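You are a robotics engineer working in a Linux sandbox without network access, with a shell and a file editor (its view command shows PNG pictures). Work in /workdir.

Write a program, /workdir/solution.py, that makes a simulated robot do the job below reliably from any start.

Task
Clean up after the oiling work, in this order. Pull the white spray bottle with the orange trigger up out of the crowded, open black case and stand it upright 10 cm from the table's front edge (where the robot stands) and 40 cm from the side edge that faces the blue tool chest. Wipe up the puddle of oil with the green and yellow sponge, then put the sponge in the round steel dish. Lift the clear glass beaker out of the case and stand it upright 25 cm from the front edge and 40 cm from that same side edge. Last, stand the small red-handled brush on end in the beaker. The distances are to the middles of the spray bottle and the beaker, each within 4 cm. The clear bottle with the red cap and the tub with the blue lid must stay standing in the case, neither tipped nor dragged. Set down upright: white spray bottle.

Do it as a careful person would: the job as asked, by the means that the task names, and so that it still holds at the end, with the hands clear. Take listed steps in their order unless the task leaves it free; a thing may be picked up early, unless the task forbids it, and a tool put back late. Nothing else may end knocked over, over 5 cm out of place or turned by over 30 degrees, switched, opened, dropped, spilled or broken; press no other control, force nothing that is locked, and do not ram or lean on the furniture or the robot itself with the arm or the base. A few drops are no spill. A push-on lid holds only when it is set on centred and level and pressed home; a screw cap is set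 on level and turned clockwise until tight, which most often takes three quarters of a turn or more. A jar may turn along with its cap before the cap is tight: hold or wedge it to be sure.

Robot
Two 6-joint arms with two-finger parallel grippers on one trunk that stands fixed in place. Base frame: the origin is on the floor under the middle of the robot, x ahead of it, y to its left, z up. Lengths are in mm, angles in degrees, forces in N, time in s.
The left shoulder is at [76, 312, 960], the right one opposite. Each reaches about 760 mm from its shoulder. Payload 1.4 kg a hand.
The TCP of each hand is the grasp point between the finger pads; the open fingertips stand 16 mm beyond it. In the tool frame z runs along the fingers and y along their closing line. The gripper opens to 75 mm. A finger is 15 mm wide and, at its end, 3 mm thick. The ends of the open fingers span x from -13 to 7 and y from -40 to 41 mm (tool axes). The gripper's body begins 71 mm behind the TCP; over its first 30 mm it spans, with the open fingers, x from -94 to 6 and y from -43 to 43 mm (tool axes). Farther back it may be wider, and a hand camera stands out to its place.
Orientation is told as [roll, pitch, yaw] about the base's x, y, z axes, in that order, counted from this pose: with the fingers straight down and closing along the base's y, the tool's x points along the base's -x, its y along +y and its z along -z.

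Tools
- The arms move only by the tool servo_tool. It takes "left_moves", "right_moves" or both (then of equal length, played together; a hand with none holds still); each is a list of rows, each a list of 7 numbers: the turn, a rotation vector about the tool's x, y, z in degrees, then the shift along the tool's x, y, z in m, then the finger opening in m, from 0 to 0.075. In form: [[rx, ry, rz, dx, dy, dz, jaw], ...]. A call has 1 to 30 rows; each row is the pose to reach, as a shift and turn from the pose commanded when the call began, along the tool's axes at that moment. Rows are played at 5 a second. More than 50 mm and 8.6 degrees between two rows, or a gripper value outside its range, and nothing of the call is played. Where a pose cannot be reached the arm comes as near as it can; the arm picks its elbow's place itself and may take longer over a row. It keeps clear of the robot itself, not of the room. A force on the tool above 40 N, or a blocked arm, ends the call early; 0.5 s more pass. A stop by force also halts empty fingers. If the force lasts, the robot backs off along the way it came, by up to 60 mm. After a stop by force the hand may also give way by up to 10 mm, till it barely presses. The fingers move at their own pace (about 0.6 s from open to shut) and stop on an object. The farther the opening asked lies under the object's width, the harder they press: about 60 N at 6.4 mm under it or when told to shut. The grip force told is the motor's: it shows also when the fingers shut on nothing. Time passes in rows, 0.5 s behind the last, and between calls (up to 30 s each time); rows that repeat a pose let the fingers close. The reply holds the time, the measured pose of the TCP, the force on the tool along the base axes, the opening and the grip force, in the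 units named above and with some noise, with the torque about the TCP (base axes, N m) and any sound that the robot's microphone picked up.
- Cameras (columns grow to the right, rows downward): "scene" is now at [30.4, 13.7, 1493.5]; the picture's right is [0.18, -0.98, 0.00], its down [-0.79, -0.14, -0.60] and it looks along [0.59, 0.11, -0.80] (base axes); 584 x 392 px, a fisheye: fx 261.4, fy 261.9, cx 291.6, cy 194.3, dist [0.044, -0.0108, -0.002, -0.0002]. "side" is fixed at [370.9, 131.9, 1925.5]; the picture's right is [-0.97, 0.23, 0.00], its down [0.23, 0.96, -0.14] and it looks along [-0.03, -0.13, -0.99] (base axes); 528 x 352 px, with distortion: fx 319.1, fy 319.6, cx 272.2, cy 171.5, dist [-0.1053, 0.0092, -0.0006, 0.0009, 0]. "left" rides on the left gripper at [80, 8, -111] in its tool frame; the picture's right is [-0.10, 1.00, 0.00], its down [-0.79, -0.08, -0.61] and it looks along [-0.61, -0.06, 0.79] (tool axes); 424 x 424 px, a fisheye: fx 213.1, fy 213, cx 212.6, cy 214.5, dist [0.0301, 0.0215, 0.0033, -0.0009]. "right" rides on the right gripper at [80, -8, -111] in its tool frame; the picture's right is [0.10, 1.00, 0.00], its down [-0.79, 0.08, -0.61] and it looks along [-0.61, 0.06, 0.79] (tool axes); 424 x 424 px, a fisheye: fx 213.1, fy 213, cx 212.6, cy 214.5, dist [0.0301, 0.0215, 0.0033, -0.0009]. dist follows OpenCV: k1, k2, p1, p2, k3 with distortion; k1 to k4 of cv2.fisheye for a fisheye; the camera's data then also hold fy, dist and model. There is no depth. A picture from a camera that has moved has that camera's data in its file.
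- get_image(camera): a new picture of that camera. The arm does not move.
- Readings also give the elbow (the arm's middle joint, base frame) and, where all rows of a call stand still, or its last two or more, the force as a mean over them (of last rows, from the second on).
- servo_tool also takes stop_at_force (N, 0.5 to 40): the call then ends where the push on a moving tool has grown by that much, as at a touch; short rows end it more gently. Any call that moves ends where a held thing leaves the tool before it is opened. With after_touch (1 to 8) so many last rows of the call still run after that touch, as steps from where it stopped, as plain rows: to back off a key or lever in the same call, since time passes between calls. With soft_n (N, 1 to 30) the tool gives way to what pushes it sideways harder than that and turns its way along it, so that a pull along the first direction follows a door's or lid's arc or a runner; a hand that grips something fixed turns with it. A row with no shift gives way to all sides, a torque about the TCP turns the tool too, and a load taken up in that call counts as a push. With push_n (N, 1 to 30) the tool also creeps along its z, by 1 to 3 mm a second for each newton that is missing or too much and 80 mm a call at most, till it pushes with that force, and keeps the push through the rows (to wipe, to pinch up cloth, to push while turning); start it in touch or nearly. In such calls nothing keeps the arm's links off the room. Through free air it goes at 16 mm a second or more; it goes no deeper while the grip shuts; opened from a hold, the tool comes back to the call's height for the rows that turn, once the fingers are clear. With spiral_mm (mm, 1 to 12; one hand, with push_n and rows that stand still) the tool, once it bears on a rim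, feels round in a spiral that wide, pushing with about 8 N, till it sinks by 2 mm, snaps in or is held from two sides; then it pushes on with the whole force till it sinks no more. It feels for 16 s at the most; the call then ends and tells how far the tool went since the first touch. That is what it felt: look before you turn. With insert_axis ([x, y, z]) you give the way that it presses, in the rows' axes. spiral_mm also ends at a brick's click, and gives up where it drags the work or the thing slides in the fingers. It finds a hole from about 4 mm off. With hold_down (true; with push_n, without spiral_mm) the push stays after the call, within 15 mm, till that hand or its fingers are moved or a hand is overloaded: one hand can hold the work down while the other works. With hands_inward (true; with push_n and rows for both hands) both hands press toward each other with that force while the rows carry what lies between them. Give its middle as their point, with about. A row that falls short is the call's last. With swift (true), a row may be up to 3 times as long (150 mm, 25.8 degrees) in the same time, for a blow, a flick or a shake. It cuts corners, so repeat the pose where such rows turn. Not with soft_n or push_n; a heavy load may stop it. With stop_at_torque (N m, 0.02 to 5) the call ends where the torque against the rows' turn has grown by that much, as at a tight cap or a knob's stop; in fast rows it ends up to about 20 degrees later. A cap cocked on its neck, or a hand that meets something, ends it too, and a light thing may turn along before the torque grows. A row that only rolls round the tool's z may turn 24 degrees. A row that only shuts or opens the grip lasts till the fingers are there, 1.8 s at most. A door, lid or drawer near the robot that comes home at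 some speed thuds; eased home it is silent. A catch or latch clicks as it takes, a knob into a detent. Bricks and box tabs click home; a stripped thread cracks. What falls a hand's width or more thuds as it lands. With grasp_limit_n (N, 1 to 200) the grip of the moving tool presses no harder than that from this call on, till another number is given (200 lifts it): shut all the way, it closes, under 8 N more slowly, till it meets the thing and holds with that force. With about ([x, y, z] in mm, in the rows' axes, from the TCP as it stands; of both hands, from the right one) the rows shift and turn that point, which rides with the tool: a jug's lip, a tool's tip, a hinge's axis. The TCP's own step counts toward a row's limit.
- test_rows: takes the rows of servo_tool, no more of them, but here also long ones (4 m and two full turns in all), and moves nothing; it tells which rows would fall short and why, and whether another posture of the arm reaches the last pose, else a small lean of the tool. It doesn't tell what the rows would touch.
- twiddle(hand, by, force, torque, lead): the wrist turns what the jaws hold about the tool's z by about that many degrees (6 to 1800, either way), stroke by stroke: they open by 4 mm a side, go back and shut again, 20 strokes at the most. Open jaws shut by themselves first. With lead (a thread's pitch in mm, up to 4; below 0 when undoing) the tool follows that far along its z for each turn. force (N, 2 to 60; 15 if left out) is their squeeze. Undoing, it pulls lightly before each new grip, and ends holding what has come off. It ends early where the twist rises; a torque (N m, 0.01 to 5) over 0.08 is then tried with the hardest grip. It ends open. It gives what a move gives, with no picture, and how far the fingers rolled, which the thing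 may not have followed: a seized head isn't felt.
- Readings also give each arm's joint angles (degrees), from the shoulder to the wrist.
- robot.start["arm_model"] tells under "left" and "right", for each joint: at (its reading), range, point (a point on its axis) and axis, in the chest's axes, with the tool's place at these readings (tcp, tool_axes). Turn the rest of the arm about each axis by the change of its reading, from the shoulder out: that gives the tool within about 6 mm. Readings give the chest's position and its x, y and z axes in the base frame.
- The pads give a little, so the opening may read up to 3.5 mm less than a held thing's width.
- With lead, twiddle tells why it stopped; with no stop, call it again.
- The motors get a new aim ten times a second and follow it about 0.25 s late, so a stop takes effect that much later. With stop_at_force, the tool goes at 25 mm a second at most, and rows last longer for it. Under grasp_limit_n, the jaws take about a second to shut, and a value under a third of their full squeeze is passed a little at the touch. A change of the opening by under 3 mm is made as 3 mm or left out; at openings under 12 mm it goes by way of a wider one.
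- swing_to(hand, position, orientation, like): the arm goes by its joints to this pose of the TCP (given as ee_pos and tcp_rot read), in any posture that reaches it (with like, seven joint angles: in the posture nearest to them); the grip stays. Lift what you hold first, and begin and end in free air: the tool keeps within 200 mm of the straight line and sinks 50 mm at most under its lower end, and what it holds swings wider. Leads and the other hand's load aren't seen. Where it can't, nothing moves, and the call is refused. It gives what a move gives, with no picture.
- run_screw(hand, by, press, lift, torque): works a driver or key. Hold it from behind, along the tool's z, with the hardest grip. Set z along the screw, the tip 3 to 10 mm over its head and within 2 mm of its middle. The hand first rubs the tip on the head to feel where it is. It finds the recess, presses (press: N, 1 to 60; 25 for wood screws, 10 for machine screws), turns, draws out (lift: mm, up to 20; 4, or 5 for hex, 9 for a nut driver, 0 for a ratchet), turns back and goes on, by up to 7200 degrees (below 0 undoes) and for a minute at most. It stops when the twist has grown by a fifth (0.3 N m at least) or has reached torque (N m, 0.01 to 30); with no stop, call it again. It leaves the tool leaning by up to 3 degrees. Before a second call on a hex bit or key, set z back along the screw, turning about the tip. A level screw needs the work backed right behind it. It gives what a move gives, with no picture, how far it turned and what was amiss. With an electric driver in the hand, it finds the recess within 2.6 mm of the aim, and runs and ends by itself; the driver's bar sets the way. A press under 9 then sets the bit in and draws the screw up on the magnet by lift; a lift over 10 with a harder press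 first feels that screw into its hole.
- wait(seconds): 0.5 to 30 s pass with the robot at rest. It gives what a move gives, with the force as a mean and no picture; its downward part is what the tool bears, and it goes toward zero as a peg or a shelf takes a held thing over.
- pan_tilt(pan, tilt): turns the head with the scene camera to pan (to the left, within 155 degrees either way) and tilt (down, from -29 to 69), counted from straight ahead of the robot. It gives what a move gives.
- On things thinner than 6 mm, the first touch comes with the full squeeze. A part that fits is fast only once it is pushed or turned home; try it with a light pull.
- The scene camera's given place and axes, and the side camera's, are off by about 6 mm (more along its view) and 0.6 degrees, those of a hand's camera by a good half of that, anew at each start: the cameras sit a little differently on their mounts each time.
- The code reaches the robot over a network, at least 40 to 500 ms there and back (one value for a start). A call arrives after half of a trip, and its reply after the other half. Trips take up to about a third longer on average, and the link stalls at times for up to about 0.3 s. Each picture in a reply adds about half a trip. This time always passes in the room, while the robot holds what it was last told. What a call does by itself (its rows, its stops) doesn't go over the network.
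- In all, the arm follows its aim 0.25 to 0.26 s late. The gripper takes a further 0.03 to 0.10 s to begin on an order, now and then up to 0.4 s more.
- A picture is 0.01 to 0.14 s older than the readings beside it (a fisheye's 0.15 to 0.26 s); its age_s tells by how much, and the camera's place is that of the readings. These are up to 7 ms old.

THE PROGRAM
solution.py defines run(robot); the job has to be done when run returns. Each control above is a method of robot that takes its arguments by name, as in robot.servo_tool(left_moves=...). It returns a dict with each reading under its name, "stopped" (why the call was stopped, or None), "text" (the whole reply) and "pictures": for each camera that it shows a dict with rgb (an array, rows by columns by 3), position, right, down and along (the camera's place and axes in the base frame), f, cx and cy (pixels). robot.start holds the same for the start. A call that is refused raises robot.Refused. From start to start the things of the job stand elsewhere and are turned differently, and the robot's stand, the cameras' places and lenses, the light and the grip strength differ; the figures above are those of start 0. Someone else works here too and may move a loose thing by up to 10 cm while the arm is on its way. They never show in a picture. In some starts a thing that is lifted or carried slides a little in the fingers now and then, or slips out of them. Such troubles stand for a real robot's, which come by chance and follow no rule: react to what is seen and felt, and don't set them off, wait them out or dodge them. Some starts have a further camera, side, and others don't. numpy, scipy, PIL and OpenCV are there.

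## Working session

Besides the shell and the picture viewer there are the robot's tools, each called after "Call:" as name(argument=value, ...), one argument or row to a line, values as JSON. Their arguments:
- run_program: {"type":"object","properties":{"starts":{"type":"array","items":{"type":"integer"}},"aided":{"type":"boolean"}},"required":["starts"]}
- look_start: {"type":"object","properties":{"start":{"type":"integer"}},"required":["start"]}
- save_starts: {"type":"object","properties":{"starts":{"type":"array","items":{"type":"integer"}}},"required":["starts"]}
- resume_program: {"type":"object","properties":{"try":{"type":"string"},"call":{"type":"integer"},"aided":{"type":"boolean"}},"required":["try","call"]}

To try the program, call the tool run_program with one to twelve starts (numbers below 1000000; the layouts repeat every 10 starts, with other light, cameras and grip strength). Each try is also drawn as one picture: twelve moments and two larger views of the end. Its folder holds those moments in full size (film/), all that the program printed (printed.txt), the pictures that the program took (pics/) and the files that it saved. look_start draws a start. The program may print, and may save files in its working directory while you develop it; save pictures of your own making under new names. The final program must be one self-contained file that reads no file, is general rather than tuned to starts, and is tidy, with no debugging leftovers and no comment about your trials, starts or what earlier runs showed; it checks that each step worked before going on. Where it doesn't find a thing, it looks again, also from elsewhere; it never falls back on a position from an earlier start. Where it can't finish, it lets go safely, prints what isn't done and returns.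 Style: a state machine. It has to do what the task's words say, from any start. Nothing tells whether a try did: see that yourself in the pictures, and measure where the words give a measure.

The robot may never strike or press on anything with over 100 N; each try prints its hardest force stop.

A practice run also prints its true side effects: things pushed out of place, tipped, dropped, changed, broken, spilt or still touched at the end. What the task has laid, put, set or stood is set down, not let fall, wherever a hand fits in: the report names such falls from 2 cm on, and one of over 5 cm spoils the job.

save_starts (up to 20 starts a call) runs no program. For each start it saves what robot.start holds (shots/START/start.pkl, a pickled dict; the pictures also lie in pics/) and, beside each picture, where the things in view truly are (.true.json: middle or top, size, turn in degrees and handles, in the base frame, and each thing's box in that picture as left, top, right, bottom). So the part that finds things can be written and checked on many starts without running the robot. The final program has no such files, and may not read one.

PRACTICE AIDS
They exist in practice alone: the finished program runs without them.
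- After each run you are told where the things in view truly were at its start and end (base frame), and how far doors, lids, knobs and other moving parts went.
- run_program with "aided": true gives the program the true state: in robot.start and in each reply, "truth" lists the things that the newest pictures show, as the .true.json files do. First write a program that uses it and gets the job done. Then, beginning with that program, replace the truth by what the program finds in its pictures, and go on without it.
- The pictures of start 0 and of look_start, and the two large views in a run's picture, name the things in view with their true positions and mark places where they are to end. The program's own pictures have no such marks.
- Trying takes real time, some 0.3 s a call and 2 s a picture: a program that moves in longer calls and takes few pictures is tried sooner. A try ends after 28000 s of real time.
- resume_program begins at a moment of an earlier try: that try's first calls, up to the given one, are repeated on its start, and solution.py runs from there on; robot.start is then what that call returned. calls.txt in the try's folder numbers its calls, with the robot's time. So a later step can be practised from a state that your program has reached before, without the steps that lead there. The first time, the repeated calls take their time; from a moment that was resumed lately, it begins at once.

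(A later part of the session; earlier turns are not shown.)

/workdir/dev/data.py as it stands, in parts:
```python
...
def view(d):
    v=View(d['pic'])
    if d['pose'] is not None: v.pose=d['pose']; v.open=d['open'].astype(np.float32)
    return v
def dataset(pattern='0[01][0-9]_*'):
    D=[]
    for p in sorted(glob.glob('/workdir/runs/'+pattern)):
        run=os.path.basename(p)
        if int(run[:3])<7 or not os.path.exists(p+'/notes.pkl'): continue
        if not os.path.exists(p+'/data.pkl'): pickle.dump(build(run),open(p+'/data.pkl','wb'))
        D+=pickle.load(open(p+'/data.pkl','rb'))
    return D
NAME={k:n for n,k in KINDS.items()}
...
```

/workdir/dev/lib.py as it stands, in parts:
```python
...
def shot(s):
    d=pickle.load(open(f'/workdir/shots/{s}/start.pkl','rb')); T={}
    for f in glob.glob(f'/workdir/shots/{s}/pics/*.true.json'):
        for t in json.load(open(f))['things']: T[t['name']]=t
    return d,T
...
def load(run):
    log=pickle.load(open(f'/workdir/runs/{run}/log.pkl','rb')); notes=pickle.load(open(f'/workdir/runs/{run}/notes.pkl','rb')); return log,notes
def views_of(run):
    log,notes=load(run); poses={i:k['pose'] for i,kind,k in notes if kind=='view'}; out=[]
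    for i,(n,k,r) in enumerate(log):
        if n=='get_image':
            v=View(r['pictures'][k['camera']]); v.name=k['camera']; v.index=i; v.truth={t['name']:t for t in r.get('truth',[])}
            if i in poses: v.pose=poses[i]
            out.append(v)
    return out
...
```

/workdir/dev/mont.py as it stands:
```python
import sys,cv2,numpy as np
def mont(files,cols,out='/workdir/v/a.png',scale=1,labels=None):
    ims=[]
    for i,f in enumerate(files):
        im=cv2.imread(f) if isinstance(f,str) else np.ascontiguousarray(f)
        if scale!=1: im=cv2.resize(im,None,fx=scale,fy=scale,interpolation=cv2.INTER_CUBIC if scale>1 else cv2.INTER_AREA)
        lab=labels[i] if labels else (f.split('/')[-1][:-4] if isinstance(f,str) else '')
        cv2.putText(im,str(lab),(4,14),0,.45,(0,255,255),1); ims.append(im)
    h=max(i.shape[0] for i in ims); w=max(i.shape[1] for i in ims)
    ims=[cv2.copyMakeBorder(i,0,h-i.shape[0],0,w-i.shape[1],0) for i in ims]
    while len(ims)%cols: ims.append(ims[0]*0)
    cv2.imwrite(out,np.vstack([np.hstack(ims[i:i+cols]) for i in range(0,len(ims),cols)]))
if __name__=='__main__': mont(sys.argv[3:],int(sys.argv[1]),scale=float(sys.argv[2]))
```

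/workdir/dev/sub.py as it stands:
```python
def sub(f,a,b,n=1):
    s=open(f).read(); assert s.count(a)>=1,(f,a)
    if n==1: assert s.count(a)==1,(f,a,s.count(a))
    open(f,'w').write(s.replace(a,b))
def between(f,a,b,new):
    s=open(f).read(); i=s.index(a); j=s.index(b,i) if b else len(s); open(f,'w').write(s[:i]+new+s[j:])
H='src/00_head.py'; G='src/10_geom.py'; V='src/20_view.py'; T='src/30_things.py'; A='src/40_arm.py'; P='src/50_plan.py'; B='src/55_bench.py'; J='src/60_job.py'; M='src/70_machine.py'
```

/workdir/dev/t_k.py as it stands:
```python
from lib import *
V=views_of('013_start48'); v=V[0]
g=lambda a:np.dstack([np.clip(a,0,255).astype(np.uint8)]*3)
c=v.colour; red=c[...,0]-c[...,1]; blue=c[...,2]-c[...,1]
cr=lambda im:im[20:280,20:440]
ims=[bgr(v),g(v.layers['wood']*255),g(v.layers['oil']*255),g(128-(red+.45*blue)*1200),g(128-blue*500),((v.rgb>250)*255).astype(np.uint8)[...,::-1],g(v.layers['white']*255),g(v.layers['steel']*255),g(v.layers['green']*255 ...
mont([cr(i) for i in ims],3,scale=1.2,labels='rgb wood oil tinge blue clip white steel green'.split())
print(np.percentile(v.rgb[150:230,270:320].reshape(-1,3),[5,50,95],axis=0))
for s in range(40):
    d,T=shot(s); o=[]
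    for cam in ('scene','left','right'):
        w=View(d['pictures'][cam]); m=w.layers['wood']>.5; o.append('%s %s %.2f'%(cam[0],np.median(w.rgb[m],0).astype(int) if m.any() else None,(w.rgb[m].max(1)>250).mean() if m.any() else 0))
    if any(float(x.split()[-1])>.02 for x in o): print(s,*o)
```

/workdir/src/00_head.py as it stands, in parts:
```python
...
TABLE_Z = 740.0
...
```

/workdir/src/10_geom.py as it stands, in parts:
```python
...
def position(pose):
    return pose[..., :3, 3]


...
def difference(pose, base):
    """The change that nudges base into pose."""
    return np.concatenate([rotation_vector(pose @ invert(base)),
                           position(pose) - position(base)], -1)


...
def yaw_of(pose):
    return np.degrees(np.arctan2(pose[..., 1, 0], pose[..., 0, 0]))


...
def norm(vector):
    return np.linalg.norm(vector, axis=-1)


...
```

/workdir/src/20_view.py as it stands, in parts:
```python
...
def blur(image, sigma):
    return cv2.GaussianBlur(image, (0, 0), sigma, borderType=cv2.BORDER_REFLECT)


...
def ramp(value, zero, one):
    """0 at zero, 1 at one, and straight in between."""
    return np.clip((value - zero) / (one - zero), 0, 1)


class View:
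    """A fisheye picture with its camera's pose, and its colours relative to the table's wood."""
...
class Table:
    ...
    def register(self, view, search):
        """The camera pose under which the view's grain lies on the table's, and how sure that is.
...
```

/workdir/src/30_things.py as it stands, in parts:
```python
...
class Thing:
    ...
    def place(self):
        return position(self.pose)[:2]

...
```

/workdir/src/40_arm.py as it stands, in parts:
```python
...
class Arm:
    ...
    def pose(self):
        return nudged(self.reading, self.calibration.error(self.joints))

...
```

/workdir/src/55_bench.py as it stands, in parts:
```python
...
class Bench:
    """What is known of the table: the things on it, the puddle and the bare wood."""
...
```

View /workdir/v/a.png

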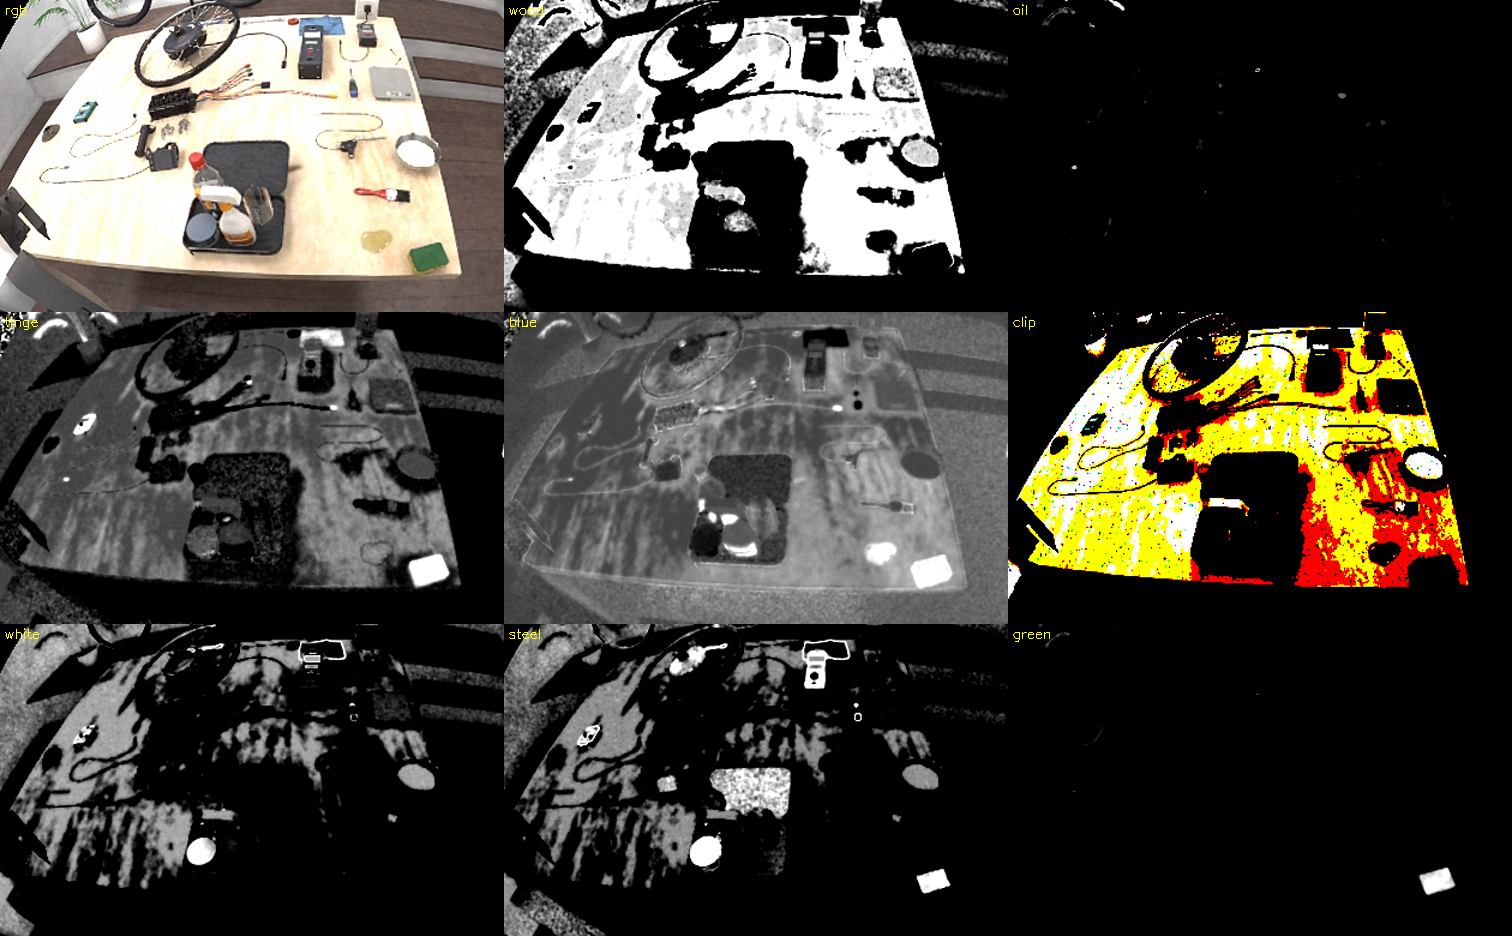

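```bash
cd /workdir/dev; export OMP_NUM_THREADS=1 OPENBLAS_NUM_THREADS=1; cat > t_l.py <<'E'
from lib import *
def stats(v):
    rays=v.rays(v.pixels[::3,::3]); reach=(TABLE_Z-v.pose[2,3])/np.minimum(rays[...,2],-1e-3); x,y,_=np.moveaxis(position(v.pose)+rays*reach[...,None],-1,0)
    near=v.rgb[::3,::3][(x>200)&(x<1000)&(abs(y)<800)]
    if len(near)<100: return 'none'
    grey=near.mean(1); w=near[grey>.72*np.percentile(grey,92)]
    return '%3d %s %.2f'%(v.rgb[v.open>0].mean(),np.median(w,0).astype(int),(w.max(1)>250).mean()),(w.max(1)>250).mean()
for p in sorted(glob.glob('/workdir/runs/01[0-3]*')):
    run=os.path.basename(p); log,_=load(run); V=views_of(run)
    s0=stats(View(log[0][2]['pictures']['scene']))[0]; s1=stats(V[0])[0]
    h=[stats(v)[1] for v in V if v.name!='scene'] or [0]
    print(run,'tilt',round(log[0][2]['head pan, tilt'][1]),s0,'|',s1,'| hands clip max %.2f mean %.2f'%(max(h),np.mean(h)))
V=views_of('013_start48')
for v in V[::2][:3]: print(stats(v)[0])
E
python3 t_l.py
```

```text
010_start0 tilt 53  95 [183 174 162] 0.00 |  90 [187 177 163] 0.00 | hands clip max 0.00 mean 0.00
010_start1 tilt 48 120 [209 206 195] 0.00 | 111 [217 209 195] 0.02 | hands clip max 0.18 mean 0.01
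010_start7 tilt 69  96 [224 203 184] 0.01 | 103 [226 206 186] 0.03 | hands clip max 0.00 mean 0.00
011_start17 tilt 60  95 [212 196 182] 0.00 |  98 [215 196 174] 0.02 | hands clip max 0.01 mean 0.00
011_start2 tilt 54  84 [164 152 134] 0.00 |  81 [173 159 138] 0.00 | hands clip max 0.02 mean 0.00
011_start3 tilt 67  85 [200 181 157] 0.00 |  92 [199 179 154] 0.00 | hands clip max 0.33 mean 0.04
011_start4 tilt 58  97 [210 190 164] 0.01 |  96 [210 190 164] 0.01 | hands clip max 0.00 mean 0.00
011_start5 tilt 59  97 [211 196 170] 0.01 | 100 [220 196 166] 0.01 | hands clip max 0.16 mean 0.01
011_start6 tilt 69  98 [233 210 181] 0.12 | 105 [234 210 180] 0.07 | hands clip max 0.01 mean 0.00
011_start8 tilt 52 103 [218 196 168] 0.00 | 100 [224 199 169] 0.00 | hands clip max 0.31 mean 0.05
011_start9 tilt 69  98 [214 200 182] 0.01 | 105 [220 203 181] 0.02 | hands clip max 0.00 mean 0.00
012_start4 tilt 58  97 [210 190 164] 0.01 |  96 [210 191 164] 0.01 | hands clip max 0.00 mean 0.00
012_start6 tilt 69  98 [233 210 181] 0.12 | 105 [234 210 180] 0.07 | hands clip max 0.01 mean 0.00
012_start7 tilt 69  96 [224 203 184] 0.01 | 103 [227 206 186] 0.03 | hands clip max 0.02 mean 0.00
012_start9 tilt 69  98 [214 200 182] 0.01 | 105 [220 203 181] 0.02 | hands clip max 0.02 mean 0.00
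013_start40 tilt 50  93 [171 162 157] 0.00 |  89 [188 176 161] 0.00 | hands clip max 0.27 mean 0.02
013_start41 tilt 62 106 [212 204 202] 0.11 | 110 [228 217 201] 0.08 | hands clip max 0.00 mean 0.00
013_start42 tilt 60 102 [202 195 192] 0.00 | 104 [215 201 188] 0.00 | hands clip max 0.01 mean 0.00
013_start43 tilt 69  99 [216 199 189] 0.01 | 105 [225 203 179] 0.01 | hands clip max 0.37 mean 0.02
013_start44 tilt 69  93 [199 202 191] 0.00 | 101 [201 202 187] 0.02 | hands clip max 0.12 mean 0.01
013_start45 tilt 49 104 [197 184 169] 0.00 |  98 [212 193 174] 0.01 | hands clip max 0.15 mean 0.02
013_start46 tilt 44  73 [138 127 114] 0.00 |  65 [146 133 116] 0.00 | hands clip max 0.01 mean 0.00
013_start48 tilt 42 150 [255 251 218] 0.75 | 131 [255 253 225] 0.86 | hands clip max 0.00 mean 0.00
013_start49 tilt 56  89 [181 163 142] 0.00 |  87 [189 169 146] 0.00 | hands clip max 0.25 mean 0.01
013_start7 tilt 69  96 [224 203 184] 0.01 | 103 [226 205 185] 0.03 | hands clip max 0.02 mean 0.00
131 [255 253 225] 0.86
132 [255 253 225] 0.87
131 [255 253 225] 0.86
```

Call:
save_starts(
  starts=[50,51,52,53,54,55,56,57,58,59,60,61,62,63,64,65,66,67,68,69],
)

```text
shots/50: start.pkl, pics/000_scene.true.json, pics/000_right.true.json, pics/000_left.true.json, pics/000_side.true.json
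shots/51: start.pkl, pics/000_scene.true.json, pics/000_right.true.json, pics/000_left.true.json, pics/000_side.true.json
shots/52: start.pkl, pics/000_scene.true.json, pics/000_right.true.json, pics/000_left.true.json, pics/000_side.true.json
shots/53: start.pkl, pics/000_scene.true.json, pics/000_right.true.json, pics/000_left.true.json, pics/000_side.true.json
shots/54: start.pkl, pics/000_scene.true.json, pics/000_right.true.json, pics/000_left.true.json, pics/000_side.true.json
shots/55: start.pkl, pics/000_scene.true.json, pics/000_right.true.json, pics/000_left.true.json, pics/000_side.true.json
shots/56: start.pkl, pics/000_scene.true.json, pics/000_right.true.json, pics/000_left.true.json, pics/000_side.true.json
shots/57: start.pkl, pics/000_scene.true.json, pics/000_right.true.json, pics/000_left.true.json, pics/000_side.true.json
shots/58: start.pkl, pics/000_scene.true.json, pics/000_right.true.json, pics/000_left.true.json, pics/000_side.true.json
shots/59: start.pkl, pics/000_scene.true.json, pics/000_right.true.json, pics/000_left.true.json, pics/000_side.true.json
shots/60: start.pkl, pics/000_scene.true.json, pics/000_right.true.json, pics/000_left.true.json, pics/000_side.true.json
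shots/61: start.pkl, pics/000_scene.true.json, pics/000_right.true.json, pics/000_left.true.json, pics/000_side.true.json
shots/62: start.pkl, pics/000_scene.true.json, pics/000_right.true.json, pics/000_left.true.json, pics/000_side.true.json
shots/63: start.pkl, pics/000_scene.true.json, pics/000_right.true.json, pics/000_left.true.json, pics/000_side.true.json
shots/64: start.pkl, pics/000_scene.true.json, pics/000_right.true.json, pics/000_left.true.json, pics/000_side.true.json
shots/65: start.pkl, pics/000_scene.true.json, pics/000_right.true.json, pics/000_left.true.json, pics/000_side.true.json
shots/66: start.pkl, pics/000_scene.true.json, pics/000_right.true.json, pics/000_left.true.json, pics/000_side.true.json
shots/67: start.pkl, pics/000_scene.true.json, pics/000_right.true.json, pics/000_left.true.json, pics/000_side.true.json
shots/68: start.pkl, pics/000_scene.true.json, pics/000_right.true.json, pics/000_left.true.json, pics/000_side.true.json
shots/69: start.pkl, pics/000_scene.true.json, pics/000_right.true.json, pics/000_left.true.json, pics/000_side.true.json
```

Call:
save_starts(
  starts=[70,71,72,73,74,75,76,77,78,79,80,81,82,83,84,85,86,87,88,89],
)

```text
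shots/70: start.pkl, pics/000_scene.true.json, pics/000_right.true.json, pics/000_left.true.json, pics/000_side.true.json
shots/71: start.pkl, pics/000_scene.true.json, pics/000_right.true.json, pics/000_left.true.json, pics/000_side.true.json
shots/72: start.pkl, pics/000_scene.true.json, pics/000_right.true.json, pics/000_left.true.json, pics/000_side.true.json
shots/73: start.pkl, pics/000_scene.true.json, pics/000_right.true.json, pics/000_left.true.json, pics/000_side.true.json
shots/74: start.pkl, pics/000_scene.true.json, pics/000_right.true.json, pics/000_left.true.json, pics/000_side.true.json
shots/75: start.pkl, pics/000_scene.true.json, pics/000_right.true.json, pics/000_left.true.json, pics/000_side.true.json
shots/76: start.pkl, pics/000_scene.true.json, pics/000_right.true.json, pics/000_left.true.json, pics/000_side.true.json
shots/77: start.pkl, pics/000_scene.true.json, pics/000_right.true.json, pics/000_left.true.json, pics/000_side.true.json
shots/78: start.pkl, pics/000_scene.true.json, pics/000_right.true.json, pics/000_left.true.json, pics/000_side.true.json
shots/79: start.pkl, pics/000_scene.true.json, pics/000_right.true.json, pics/000_left.true.json, pics/000_side.true.json
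shots/80: start.pkl, pics/000_scene.true.json, pics/000_right.true.json, pics/000_left.true.json, pics/000_side.true.json
shots/81: start.pkl, pics/000_scene.true.json, pics/000_right.true.json, pics/000_left.true.json, pics/000_side.true.json
shots/82: start.pkl, pics/000_scene.true.json, pics/000_right.true.json, pics/000_left.true.json, pics/000_side.true.json
shots/83: start.pkl, pics/000_scene.true.json, pics/000_right.true.json, pics/000_left.true.json, pics/000_side.true.json
shots/84: start.pkl, pics/000_scene.true.json, pics/000_right.true.json, pics/000_left.true.json, pics/000_side.true.json
shots/85: start.pkl, pics/000_scene.true.json, pics/000_right.true.json, pics/000_left.true.json, pics/000_side.true.json
shots/86: start.pkl, pics/000_scene.true.json, pics/000_right.true.json, pics/000_left.true.json, pics/000_side.true.json
shots/87: start.pkl, pics/000_scene.true.json, pics/000_right.true.json, pics/000_left.true.json, pics/000_side.true.json
shots/88: start.pkl, pics/000_scene.true.json, pics/000_right.true.json, pics/000_left.true.json, pics/000_side.true.json
shots/89: start.pkl, pics/000_scene.true.json, pics/000_right.true.json, pics/000_left.true.json, pics/000_side.true.json
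```

Call:
save_starts(
  starts=[90,91,92,93,94,95,96,97,98,99,100,101,102,103,104,105,106,107,108,109],
)

```text
shots/90: start.pkl, pics/000_scene.true.json, pics/000_right.true.json, pics/000_left.true.json, pics/000_side.true.json
shots/91: start.pkl, pics/000_scene.true.json, pics/000_right.true.json, pics/000_left.true.json, pics/000_side.true.json
shots/92: start.pkl, pics/000_scene.true.json, pics/000_right.true.json, pics/000_left.true.json, pics/000_side.true.json
shots/93: start.pkl, pics/000_scene.true.json, pics/000_right.true.json, pics/000_left.true.json, pics/000_side.true.json
shots/94: start.pkl, pics/000_scene.true.json, pics/000_right.true.json, pics/000_left.true.json, pics/000_side.true.json
shots/95: start.pkl, pics/000_scene.true.json, pics/000_right.true.json, pics/000_left.true.json, pics/000_side.true.json
shots/96: start.pkl, pics/000_scene.true.json, pics/000_right.true.json, pics/000_left.true.json, pics/000_side.true.json
shots/97: start.pkl, pics/000_scene.true.json, pics/000_right.true.json, pics/000_left.true.json, pics/000_side.true.json
shots/98: start.pkl, pics/000_scene.true.json, pics/000_right.true.json, pics/000_left.true.json, pics/000_side.true.json
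shots/99: start.pkl, pics/000_scene.true.json, pics/000_right.true.json, pics/000_left.true.json, pics/000_side.true.json
shots/100: start.pkl, pics/000_scene.true.json, pics/000_right.true.json, pics/000_left.true.json, pics/000_side.true.json
shots/101: start.pkl, pics/000_scene.true.json, pics/000_right.true.json, pics/000_left.true.json, pics/000_side.true.json
shots/102: start.pkl, pics/000_scene.true.json, pics/000_right.true.json, pics/000_left.true.json, pics/000_side.true.json
shots/103: start.pkl, pics/000_scene.true.json, pics/000_right.true.json, pics/000_left.true.json, pics/000_side.true.json
shots/104: start.pkl, pics/000_scene.true.json, pics/000_right.true.json, pics/000_left.true.json, pics/000_side.true.json
shots/105: start.pkl, pics/000_scene.true.json, pics/000_right.true.json, pics/000_left.true.json, pics/000_side.true.json
shots/106: start.pkl, pics/000_scene.true.json, pics/000_right.true.json, pics/000_left.true.json, pics/000_side.true.json
shots/107: start.pkl, pics/000_scene.true.json, pics/000_right.true.json, pics/000_left.true.json, pics/000_side.true.json
shots/108: start.pkl, pics/000_scene.true.json, pics/000_right.true.json, pics/000_left.true.json, pics/000_side.true.json
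shots/109: start.pkl, pics/000_scene.true.json, pics/000_right.true.json, pics/000_left.true.json, pics/000_side.true.json
```

```bash
cd /workdir/dev; export OMP_NUM_THREADS=1 OPENBLAS_NUM_THREADS=1; cat > t_m.py <<'E'
from lib import *
def stats(v):
    rays=v.rays(v.pixels[::3,::3]); reach=(TABLE_Z-v.pose[2,3])/np.minimum(rays[...,2],-1e-3); x,y,_=np.moveaxis(position(v.pose)+rays*reach[...,None],-1,0)
    near=v.rgb[::3,::3][(x>200)&(x<1000)&(abs(y)<800)]
    if len(near)<100: return np.zeros(4)
    grey=near.mean(1); w=near[grey>.72*np.percentile(grey,92)]
    return np.r_[np.median(w,0),100*(w.max(1)>250).mean()]
S=[s for s in range(110) if os.path.exists(f'/workdir/shots/{s}')]
R={c:[] for c in ('scene','left','right')}
for s in S:
    d,T=shot(s)
    for c in R: R[c].append(stats(View(d['pictures'][c])))
for c in R:
    a=np.array(R[c]); o=np.argsort(a[:,:3].sum(1)); print(c,'dark',[(S[i],a[i].astype(int).tolist()) for i in o[:4]]); print('   bright',[(S[i],a[i].astype(int).tolist()) for i in o[-7:]])
E
python3 t_m.py
```

```text
scene dark [(38, [155, 147, 135, 0]), (89, [161, 148, 134, 0]), (2, [164, 152, 134, 0]), (75, [174, 153, 133, 0])]
   bright [(69, [239, 210, 177, 26]), (95, [229, 212, 186, 16]), (107, [212, 215, 202, 0]), (81, [230, 214, 196, 0]), (87, [224, 214, 206, 14]), (11, [233, 228, 218, 37]), (106, [251, 238, 223, 53])]
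left dark [(32, [158, 147, 130, 0]), (72, [162, 148, 127, 0]), (75, [169, 151, 132, 0]), (63, [159, 156, 146, 0])]
   bright [(105, [249, 227, 193, 47]), (37, [252, 229, 193, 57]), (52, [250, 234, 198, 49]), (95, [254, 230, 199, 61]), (80, [250, 230, 208, 48]), (5, [245, 239, 209, 37]), (81, [254, 240, 212, 70])]
right dark [(72, [161, 141, 119, 0]), (32, [157, 150, 133, 0]), (14, [164, 151, 129, 0]), (63, [167, 152, 133, 0])]
   bright [(33, [217, 210, 198, 3]), (81, [232, 209, 185, 15]), (85, [224, 215, 199, 5]), (75, [235, 213, 192, 7]), (108, [238, 218, 191, 14]), (25, [239, 220, 192, 19]), (102, [254, 249, 219, 74])]
```

```bash
cd /workdir; export OMP_NUM_THREADS=1 OPENBLAS_NUM_THREADS=1; PYTHONPATH=dev python3 - <<'E'
from sub import *
between(V,'''    @cached_property
    def colour(self):''','''    @cached_property
    def layers(self):''','''    def _wood_colour(self, image):
        """The colour of the pale pixels on the table; their hue is read where none is overexposed."""
        rays = self.rays(self.pixels[::2, ::2])
        reach = (TABLE_Z - self.pose[2, 3]) / np.minimum(rays[..., 2], -1e-3)
        x, y, _ = np.moveaxis(position(self.pose) + rays * reach[..., None], -1, 0)
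        near = image[::2, ::2][(x > 200) & (x < 1000) & (abs(y) < 800)]
        near = near if len(near) > 200 else image.reshape(-1, 3)
        grey = near.mean(1)
        pale = near[grey > 0.72 * np.percentile(grey, 92)]
        wood = np.median(pale, 0)
        intact = pale[pale.max(1) < 250]
        if wood.max() > 250 and len(intact):
            wood[1] = max(wood[1], wood[2] * np.median(intact[:, 1] / intact[:, 2]) ** 0.85)
            wood[0] = max(wood[0], wood[1] * np.median(
                intact[:, 0] / intact[:, 1] * (intact[:, 2] / intact[:, 1] * wood[1] / wood[2]) ** 0.45))
        return wood

    @cached_property
    def colour(self):
        """The logarithm of each channel over that of the wood; overexposed wood is filled in."""
        image = blur(self.rgb, 0.6) + 4
        red, green, blue = np.moveaxis(np.log(image / self._wood_colour(image)), -1, 0)
        clipped = ramp(image, 248, 255) * ramp(image[..., 2:], 257, 250)
        green += clipped[..., 1] * np.maximum(np.minimum(0.6 * blue, 0.1) - green, 0)
        red += clipped[..., 0] * np.maximum(np.minimum(green - 0.45 * (blue - green), 0.1) - red, 0)
        return np.dstack([red, green, blue])

''')
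E
cd dev; cat > t_n.py <<'E'
from data import *
np.set_printoptions(precision=3)
# brighten pictures and compare the estimated wood colour with the right one
E=[]
for run in ['010_start0','011_start2','012_start4','012_start7','011_start8','013_start44','013_start41']:
    D=dataset(run)
    for d in [D[0]]+[d for d in D if d['cam']!='scene'][::4]:
        v=view(d); w0=v._wood_colour(blur(v.rgb,.6)+4)
        for top in (225,240) if d['cam']=='scene' else (220,):
            g=top/w0[2]; u=view(d); u.rgb=np.clip((v.rgb+4)*g-4,0,255); w=u._wood_colour(blur(u.rgb,.6)+4); e=np.log(w/w0/g)
            E.append([d['cam']=='scene',top,e[0]-e[1],e[2]-e[1],e[0]-e[1]+.45*(e[2]-e[1]),e.mean()])
E=np.array(E)
for sc,top in ((1,225),(1,240),(0,220)):
    a=E[(E[:,0]==sc)&(E[:,1]==top)][:,2:]; print(sc,top,'red,blue,tinge,light mean',a.mean(0),'sd',a.std(0),'max',abs(a).max(0))
E
python3 t_n.py; sed -i '/^for s in range(40)/,$d' t_k.py; python3 t_k.py
```

```text
1 225 red,blue,tinge,light mean [-0.004  0.002 -0.003 -0.009] sd [0.007 0.005 0.005 0.008] max [0.018 0.009 0.014 0.022]
1 240 red,blue,tinge,light mean [-0.013  0.014 -0.006 -0.025] sd [0.012 0.013 0.006 0.016] max [0.031 0.035 0.015 0.05 ]
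0 220 red,blue,tinge,light mean [-0.008  0.001 -0.008 -0.01 ] sd [0.01  0.003 0.009 0.009] max [0.036 0.012 0.031 0.041]
[[250. 230. 191.]
 [255. 253. 219.]
 [255. 255. 239.]]
```

View /workdir/v/a.png

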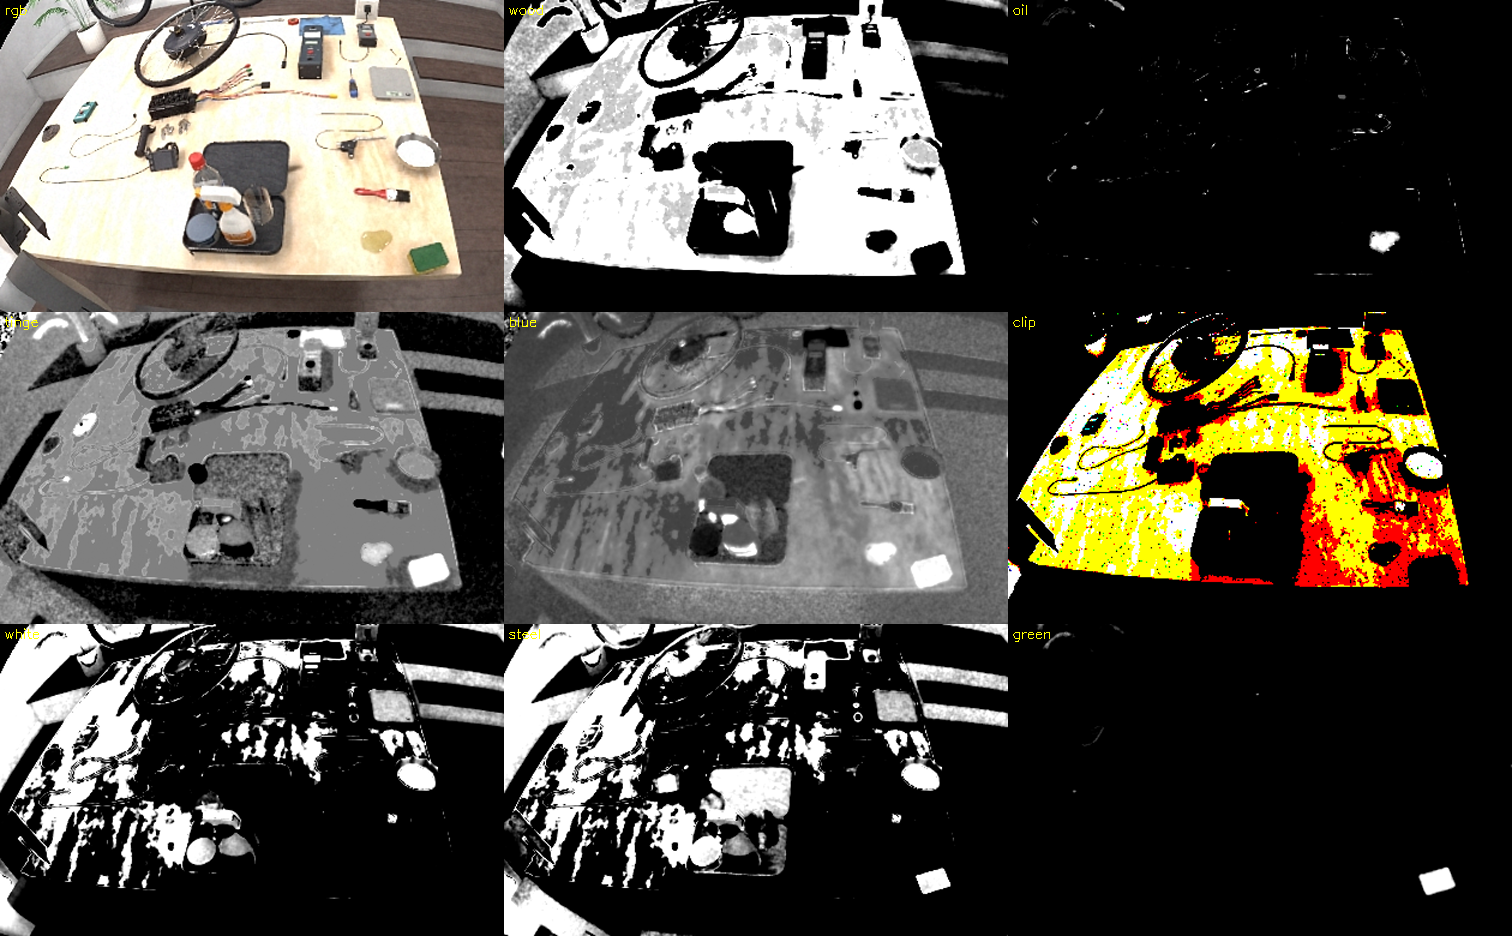

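```bash
cd /workdir/dev; export OMP_NUM_THREADS=1 OPENBLAS_NUM_THREADS=1; cat > t_o.py <<'E'
from data import *
import lib
def bright(d,top):
    v=view(d)
    if top:
        w0=v._wood_colour(blur(v.rgb,.6)+4); v=view(d); v.rgb=np.clip((v.rgb+4)*top/w0[2]-4,0,255)
    return v
V=views_of('013_start48')
for k in (0,2,4):
    try:
        B=Bench(V[k:k+2]); print('48',position(B.table.corner),yaw_of(B.table.corner),B.puddle.sum(),[(k.name,t.place.round(),round(t.score,2)) for k,t in B.things.items()])
    except Trouble as e: print(e)
for run in ['011_start2','012_start7','013_start44','013_start41','013_start46']:
    D=dataset(run); ref=None
    for top in (0,225):
        try: B=Bench([bright(d,top) for d in D[:2]])
        except Trouble as e: print(run,top,e); continue
        ref=ref or B
        print(run,top,position(B.table.corner)[:2],yaw_of(B.table.corner).round(1),B.puddle.sum(),' '.join('%s %d %.2f'%(k.name[:5],norm(t.place-position(D[0]['states'][NAME[k]][0])[:2]),t.score) for k,t in B.things.items()))
        for htop in (0,215) if not top else (0,):
          o=[]
          for d in [d for d in D if d['cam']!='scene'][:16:2]:
            v=bright(d,htop); f=B.table.register(v,False); o.append('%.2f/%s'%(getattr(v,'match',[0])[0],'--' if f is None else '%.0f'%norm(difference(f[0],v.pose)[3:])))
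          print('     ',htop,*o)
E
python3 t_o.py
```

```text
48 [ 294.1 -357.8  740. ] -0.780437903663028 567 [('case', array([448., 254.]), np.float64(0.82)), ('clear bottle', array([473., 292.]), np.float64(0.96)), ('spray bottle', array([379., 315.]), np.float64(0.75)), ('sponge', array([ 332., -268.]), np.float64(0.78)), ('brush', array([ 543., -161.]), np.float64(0.88)), ('dish', array([ 696., -290.]), np.float64(0.63))]
48 [ 294.4 -357.7  740. ] -0.7651923980749018 572 [('case', array([450., 253.]), np.float64(0.81)), ('clear bottle', array([472., 291.]), np.float64(0.97)), ('spray bottle', array([379., 332.]), np.float64(0.76)), ('sponge', array([ 336., -267.]), np.float64(0.77)), ('brush', array([ 543., -163.]), np.float64(0.87)), ('dish', array([ 696., -291.]), np.float64(0.65))]
48 [ 293.9 -357.3  740. ] -0.7840995040850771 633 [('case', array([449., 254.]), np.float64(0.82)), ('clear bottle', array([472., 292.]), np.float64(0.97)), ('spray bottle', array([381., 345.]), np.float64(0.74)), ('sponge', array([ 332., -266.]), np.float64(0.78)), ('brush', array([ 542., -160.]), np.float64(0.91)), ('dish', array([ 692., -290.]), np.float64(0.64))]
011_start2 0 [ 243.9 -347. ] -0.2 711 case 8 0.83 clear 8 0.98 spray 10 0.86 tub 0 0.91 spong 3 0.83 brush 2 0.86 dish 3 0.66
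      0 0.83/0 0.81/1 0.82/1 0.77/1 0.69/1 0.78/3 0.73/3 0.67/2
      215 0.82/0 0.80/1 0.76/2 0.74/1 0.63/1 0.75/4 0.67/3 0.63/--
011_start2 225 [ 243.9 -345.6] -0.2 700 case 3 0.82 clear 8 0.97 spray 10 0.83 tub 0 0.91 spong 3 0.83 brush 3 0.85 dish 1 0.64
      0 0.81/1 0.80/1 0.80/2 0.77/1 0.69/2 0.75/5 0.72/5 0.65/3
012_start7 0 [ 356.4 -367.3] 0.1 959 case 6 0.76 clear 5 0.97 spray 3 0.86 tub 1 0.95 spong 2 0.80 brush 3 0.81 dish 2 0.71
      0 0.86/0 0.86/1 0.79/3 0.79/0 0.80/4 0.89/1 0.91/1 0.83/2
      215 0.86/0 0.86/1 0.79/3 0.79/0 0.80/4 0.89/1 0.89/3 0.80/2
012_start7 225 [ 356.5 -367.2] 0.1 972 case 14 0.78 clear 5 0.97 spray 3 0.86 tub 1 0.95 spong 3 0.80 brush 3 0.81 dish 1 0.70
      0 0.87/0 0.85/1 0.79/4 0.79/0 0.78/6 0.84/1 0.86/1 0.81/2
013_start44 0 [ 299.3 -351.6] 0.2 695 case 18 0.81 clear 3 0.97 spray 5 0.84 tub 2 0.96 spong 1 0.82 brush 1 0.77 dish 1 0.66
      0 0.71/0 0.85/2 0.85/3 0.86/2 0.66/6 0.71/4 0.85/2 0.74/1
      215 0.70/1 0.84/3 0.83/3 0.83/2 0.68/7 0.76/9 0.84/4 0.71/1
013_start44 225 [ 299.3 -351.6] 0.2 697 case 18 0.81 clear 3 0.97 spray 6 0.81 tub 2 0.96 spong 1 0.82 brush 0 0.77 dish 2 0.60
      0 0.70/1 0.84/2 0.84/3 0.86/2 0.69/7 0.71/4 0.84/2 0.74/0
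013_start41 0 [ 246.  -353.8] -0.6 714 case 19 0.79 clear 2 0.97 spray 1 0.82 tub 7 0.92 spong 1 0.83 brush 0 0.83 dish 1 0.65
      0 0.66/0 0.86/1 0.73/2 0.79/1 0.76/2 0.79/1 0.80/2 0.74/3
      215 0.64/1 0.85/1 0.71/2 0.77/1 0.73/2 0.68/1 0.72/3 0.59/4
013_start41 225 [ 246.  -353.8] -0.6 728 case 11 0.79 clear 2 0.97 spray 1 0.80 tub 8 0.91 spong 1 0.83 brush 0 0.82 dish 1 0.64
      0 0.66/2 0.84/1 0.73/2 0.79/2 0.76/2 0.79/1 0.79/3 0.74/3
013_start46 0 [ 318.  -411.8] 0.4 1024 case 17 0.82 clear 9 0.99 spray 7 0.90 tub 2 0.96 spong 1 0.82 brush 3 0.86 dish 4 0.67
      0 0.85/0 0.82/0 0.70/3 0.77/1 0.88/0 0.69/1 0.66/2 0.69/1
      215 0.85/0 0.82/0 0.69/2 0.75/1 0.88/0 0.70/1 0.65/1 0.69/1
013_start46 225 [ 318.1 -411.7] 0.4 986 case 17 0.82 clear 9 0.99 spray 7 0.90 tub 2 0.96 spong 0 0.81 brush 3 0.86 dish 4 0.66
      0 0.86/1 0.82/0 0.69/3 0.77/0 0.88/1 0.70/1 0.65/2 0.69/2
```

```bash
cd /workdir/dev; export OMP_NUM_THREADS=1 OPENBLAS_NUM_THREADS=1; awk '$1>=190 && $1<=203' ../runs/013_start49/debug.txt | cut -c1-150; python3 - <<'E'
from lib import *
log,notes=load('013_start49')
for i in range(190,204):
    n,k,r=log[i]
    T={t['name']:t for t in r.get('truth') or []}
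    b=T.get('grease brush'); c=T.get('measuring beaker')
    print(i,n,[len(v) for kk,v in k.items() if 'moves' in kk],r.get('right_ee_pos'),r.get('right_tcp_rot'),r.get('right_joint angles'),b and (b['centre'],b.get('yaw'),b.get('tilt'),b.get('foot_top_z')),c and c['centre'])
E
ls ../runs/013_start49/film
```

```text
190 settled [ 0.2 -0.2  0.1 -0.1  0.4  0.2] [-3.  -1.6  1.8]
191 shut [ 0.1 -0.1 -0.1 -0.2  0.6  0.2] [-3.8 -1.8  1.9] 22.2 40.3
194 goal brush 1.64
194 way 1 len 290 lack 3.5 gap 17.8 margin 25.3
198 right look False [0. 0. 0.] jump [-0. -0. -0.  0.  0.  0.]
198 way 0 len 651 lack 0.0 gap 45.8 margin 18.1
201 left look True [71.7  1.1 42.4] jump [ 0.1 -0.2  0.   0.8  1.9  0.2]
202 way 0 len 649 lack 0.0 gap 46.2 margin 18.0
203 sight beaker 0.37 [516.4  54.4] 0.0 err [ 0.1 -2.5  0. ]
203 TROUBLE the beaker is not where it was
203 STATE RECOVER 374
203 STATE BRUSH 374
203 goal brush 0.82
203 way 0 len 2 lack 0.3 gap 17.8 margin 25.0
190 servo_tool [2] [468.4, -65.7, 756.0] [-2.2, -8.0, -12.2] [28.8, 60.2, 0.0, 64.5, 50.6, 97.0, 40.9] ([416.0, -50.0, 746.0], 164.0, 0, [740.0, 753.0]) [502.0, 83.0, 787.0]
191 servo_tool [5] [468.3, -65.5, 756.0] [-2.3, -7.9, -12.3] [28.8, 60.3, 0.0, 64.4, 50.8, 96.9, 41.0] ([416.0, -49.0, 746.0], 165.0, 0, [740.0, 753.0]) [502.0, 83.0, 787.0]
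192 servo_tool [3] [462.0, -69.5, 757.8] [-3.5, -6.6, -12.2] [28.7, 60.3, 0.0, 64.1, 52.9, 96.9, 41.0] ([409.0, -53.0, 748.0], 165.0, 2, [740.0, 757.0]) [502.0, 83.0, 787.0]
193 servo_tool [5] [467.8, -65.9, 782.1] [-2.8, -7.4, -12.2] [28.8, 58.6, 0.0, 61.5, 56.1, 97.0, 41.0] ([415.0, -50.0, 772.0], 165.0, 1, [765.0, 779.0]) [502.0, 83.0, 787.0]
194 servo_tool [4] [468.5, -66.0, 800.5] [-2.4, -7.7, -12.3] [28.8, 56.8, 0.0, 60.7, 58.3, 96.9, 41.0] ([415.0, -50.0, 790.0], 165.0, 0, [784.0, 797.0]) [502.0, 83.0, 787.0]
195 servo_tool [25] [502.0, 165.6, 1014.4] [65.6, -59.2, 10.1] [35.6, 46.5, 0.0, 64.9, -4.9, 48.0, 17.2] ([466.0, 160.0, 973.0], -157.0, 71, [895.0, 1051.0]) [502.0, 83.0, 787.0]
196 servo_tool [17] [514.8, 108.0, 961.5] [-14.2, -86.7, 105.4] [28.1, 48.8, 0.0, 81.1, -32.9, 27.2, -7.0] ([503.0, 105.0, 910.0], -86.0, 79, [828.0, 993.0]) [503.0, 56.0, 790.0]
197 servo_tool [3] [515.2, 101.4, 977.3] [-16.8, -86.9, 107.5] [27.5, 46.4, 0.0, 81.7, -31.6, 27.0, -6.7] ([504.0, 100.0, 926.0], -85.0, 81, [843.0, 1009.0]) [503.0, 58.0, 787.0]
198 get_image [] None None None ([504.0, 100.0, 926.0], -85.0, 81, [843.0, 1009.0]) [503.0, 58.0, 787.0]
199 servo_tool [20] [515.2, 101.1, 977.6] [-17.0, -86.9, 107.6] [27.5, 46.3, 0.0, 81.8, -31.6, 27.0, -6.7] ([504.0, 100.0, 926.0], -85.0, 81, [844.0, 1009.0]) [503.0, 58.0, 787.0]
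200 servo_tool [2] [515.2, 101.1, 977.7] [-17.0, -86.9, 107.6] [27.5, 46.3, 0.0, 81.8, -31.5, 27.0, -6.7] ([504.0, 100.0, 926.0], -85.0, 81, [844.0, 1009.0]) [503.0, 58.0, 787.0]
201 get_image [] None None None ([504.0, 100.0, 926.0], -85.0, 81, [844.0, 1009.0]) [503.0, 58.0, 787.0]
202 get_image [] None None None ([504.0, 100.0, 927.0], -85.0, 81, [844.0, 1009.0]) [503.0, 58.0, 787.0]
203 servo_tool [20] [515.2, 100.9, 977.8] [-16.7, -86.9, 107.3] [27.4, 46.2, 0.0, 81.9, -31.5, 27.0, -6.7] ([504.0, 99.0, 927.0], -86.0, 81, [844.0, 1009.0]) [503.0, 58.0, 787.0]
00_0s.png
01_13s.png
02_42s.png
03_76s.png
04_103s.png
05_130s.png
06_164s.png
07_207s.png
08_259s.png
09_366s.png
10_418s.png
11_506s.png
```

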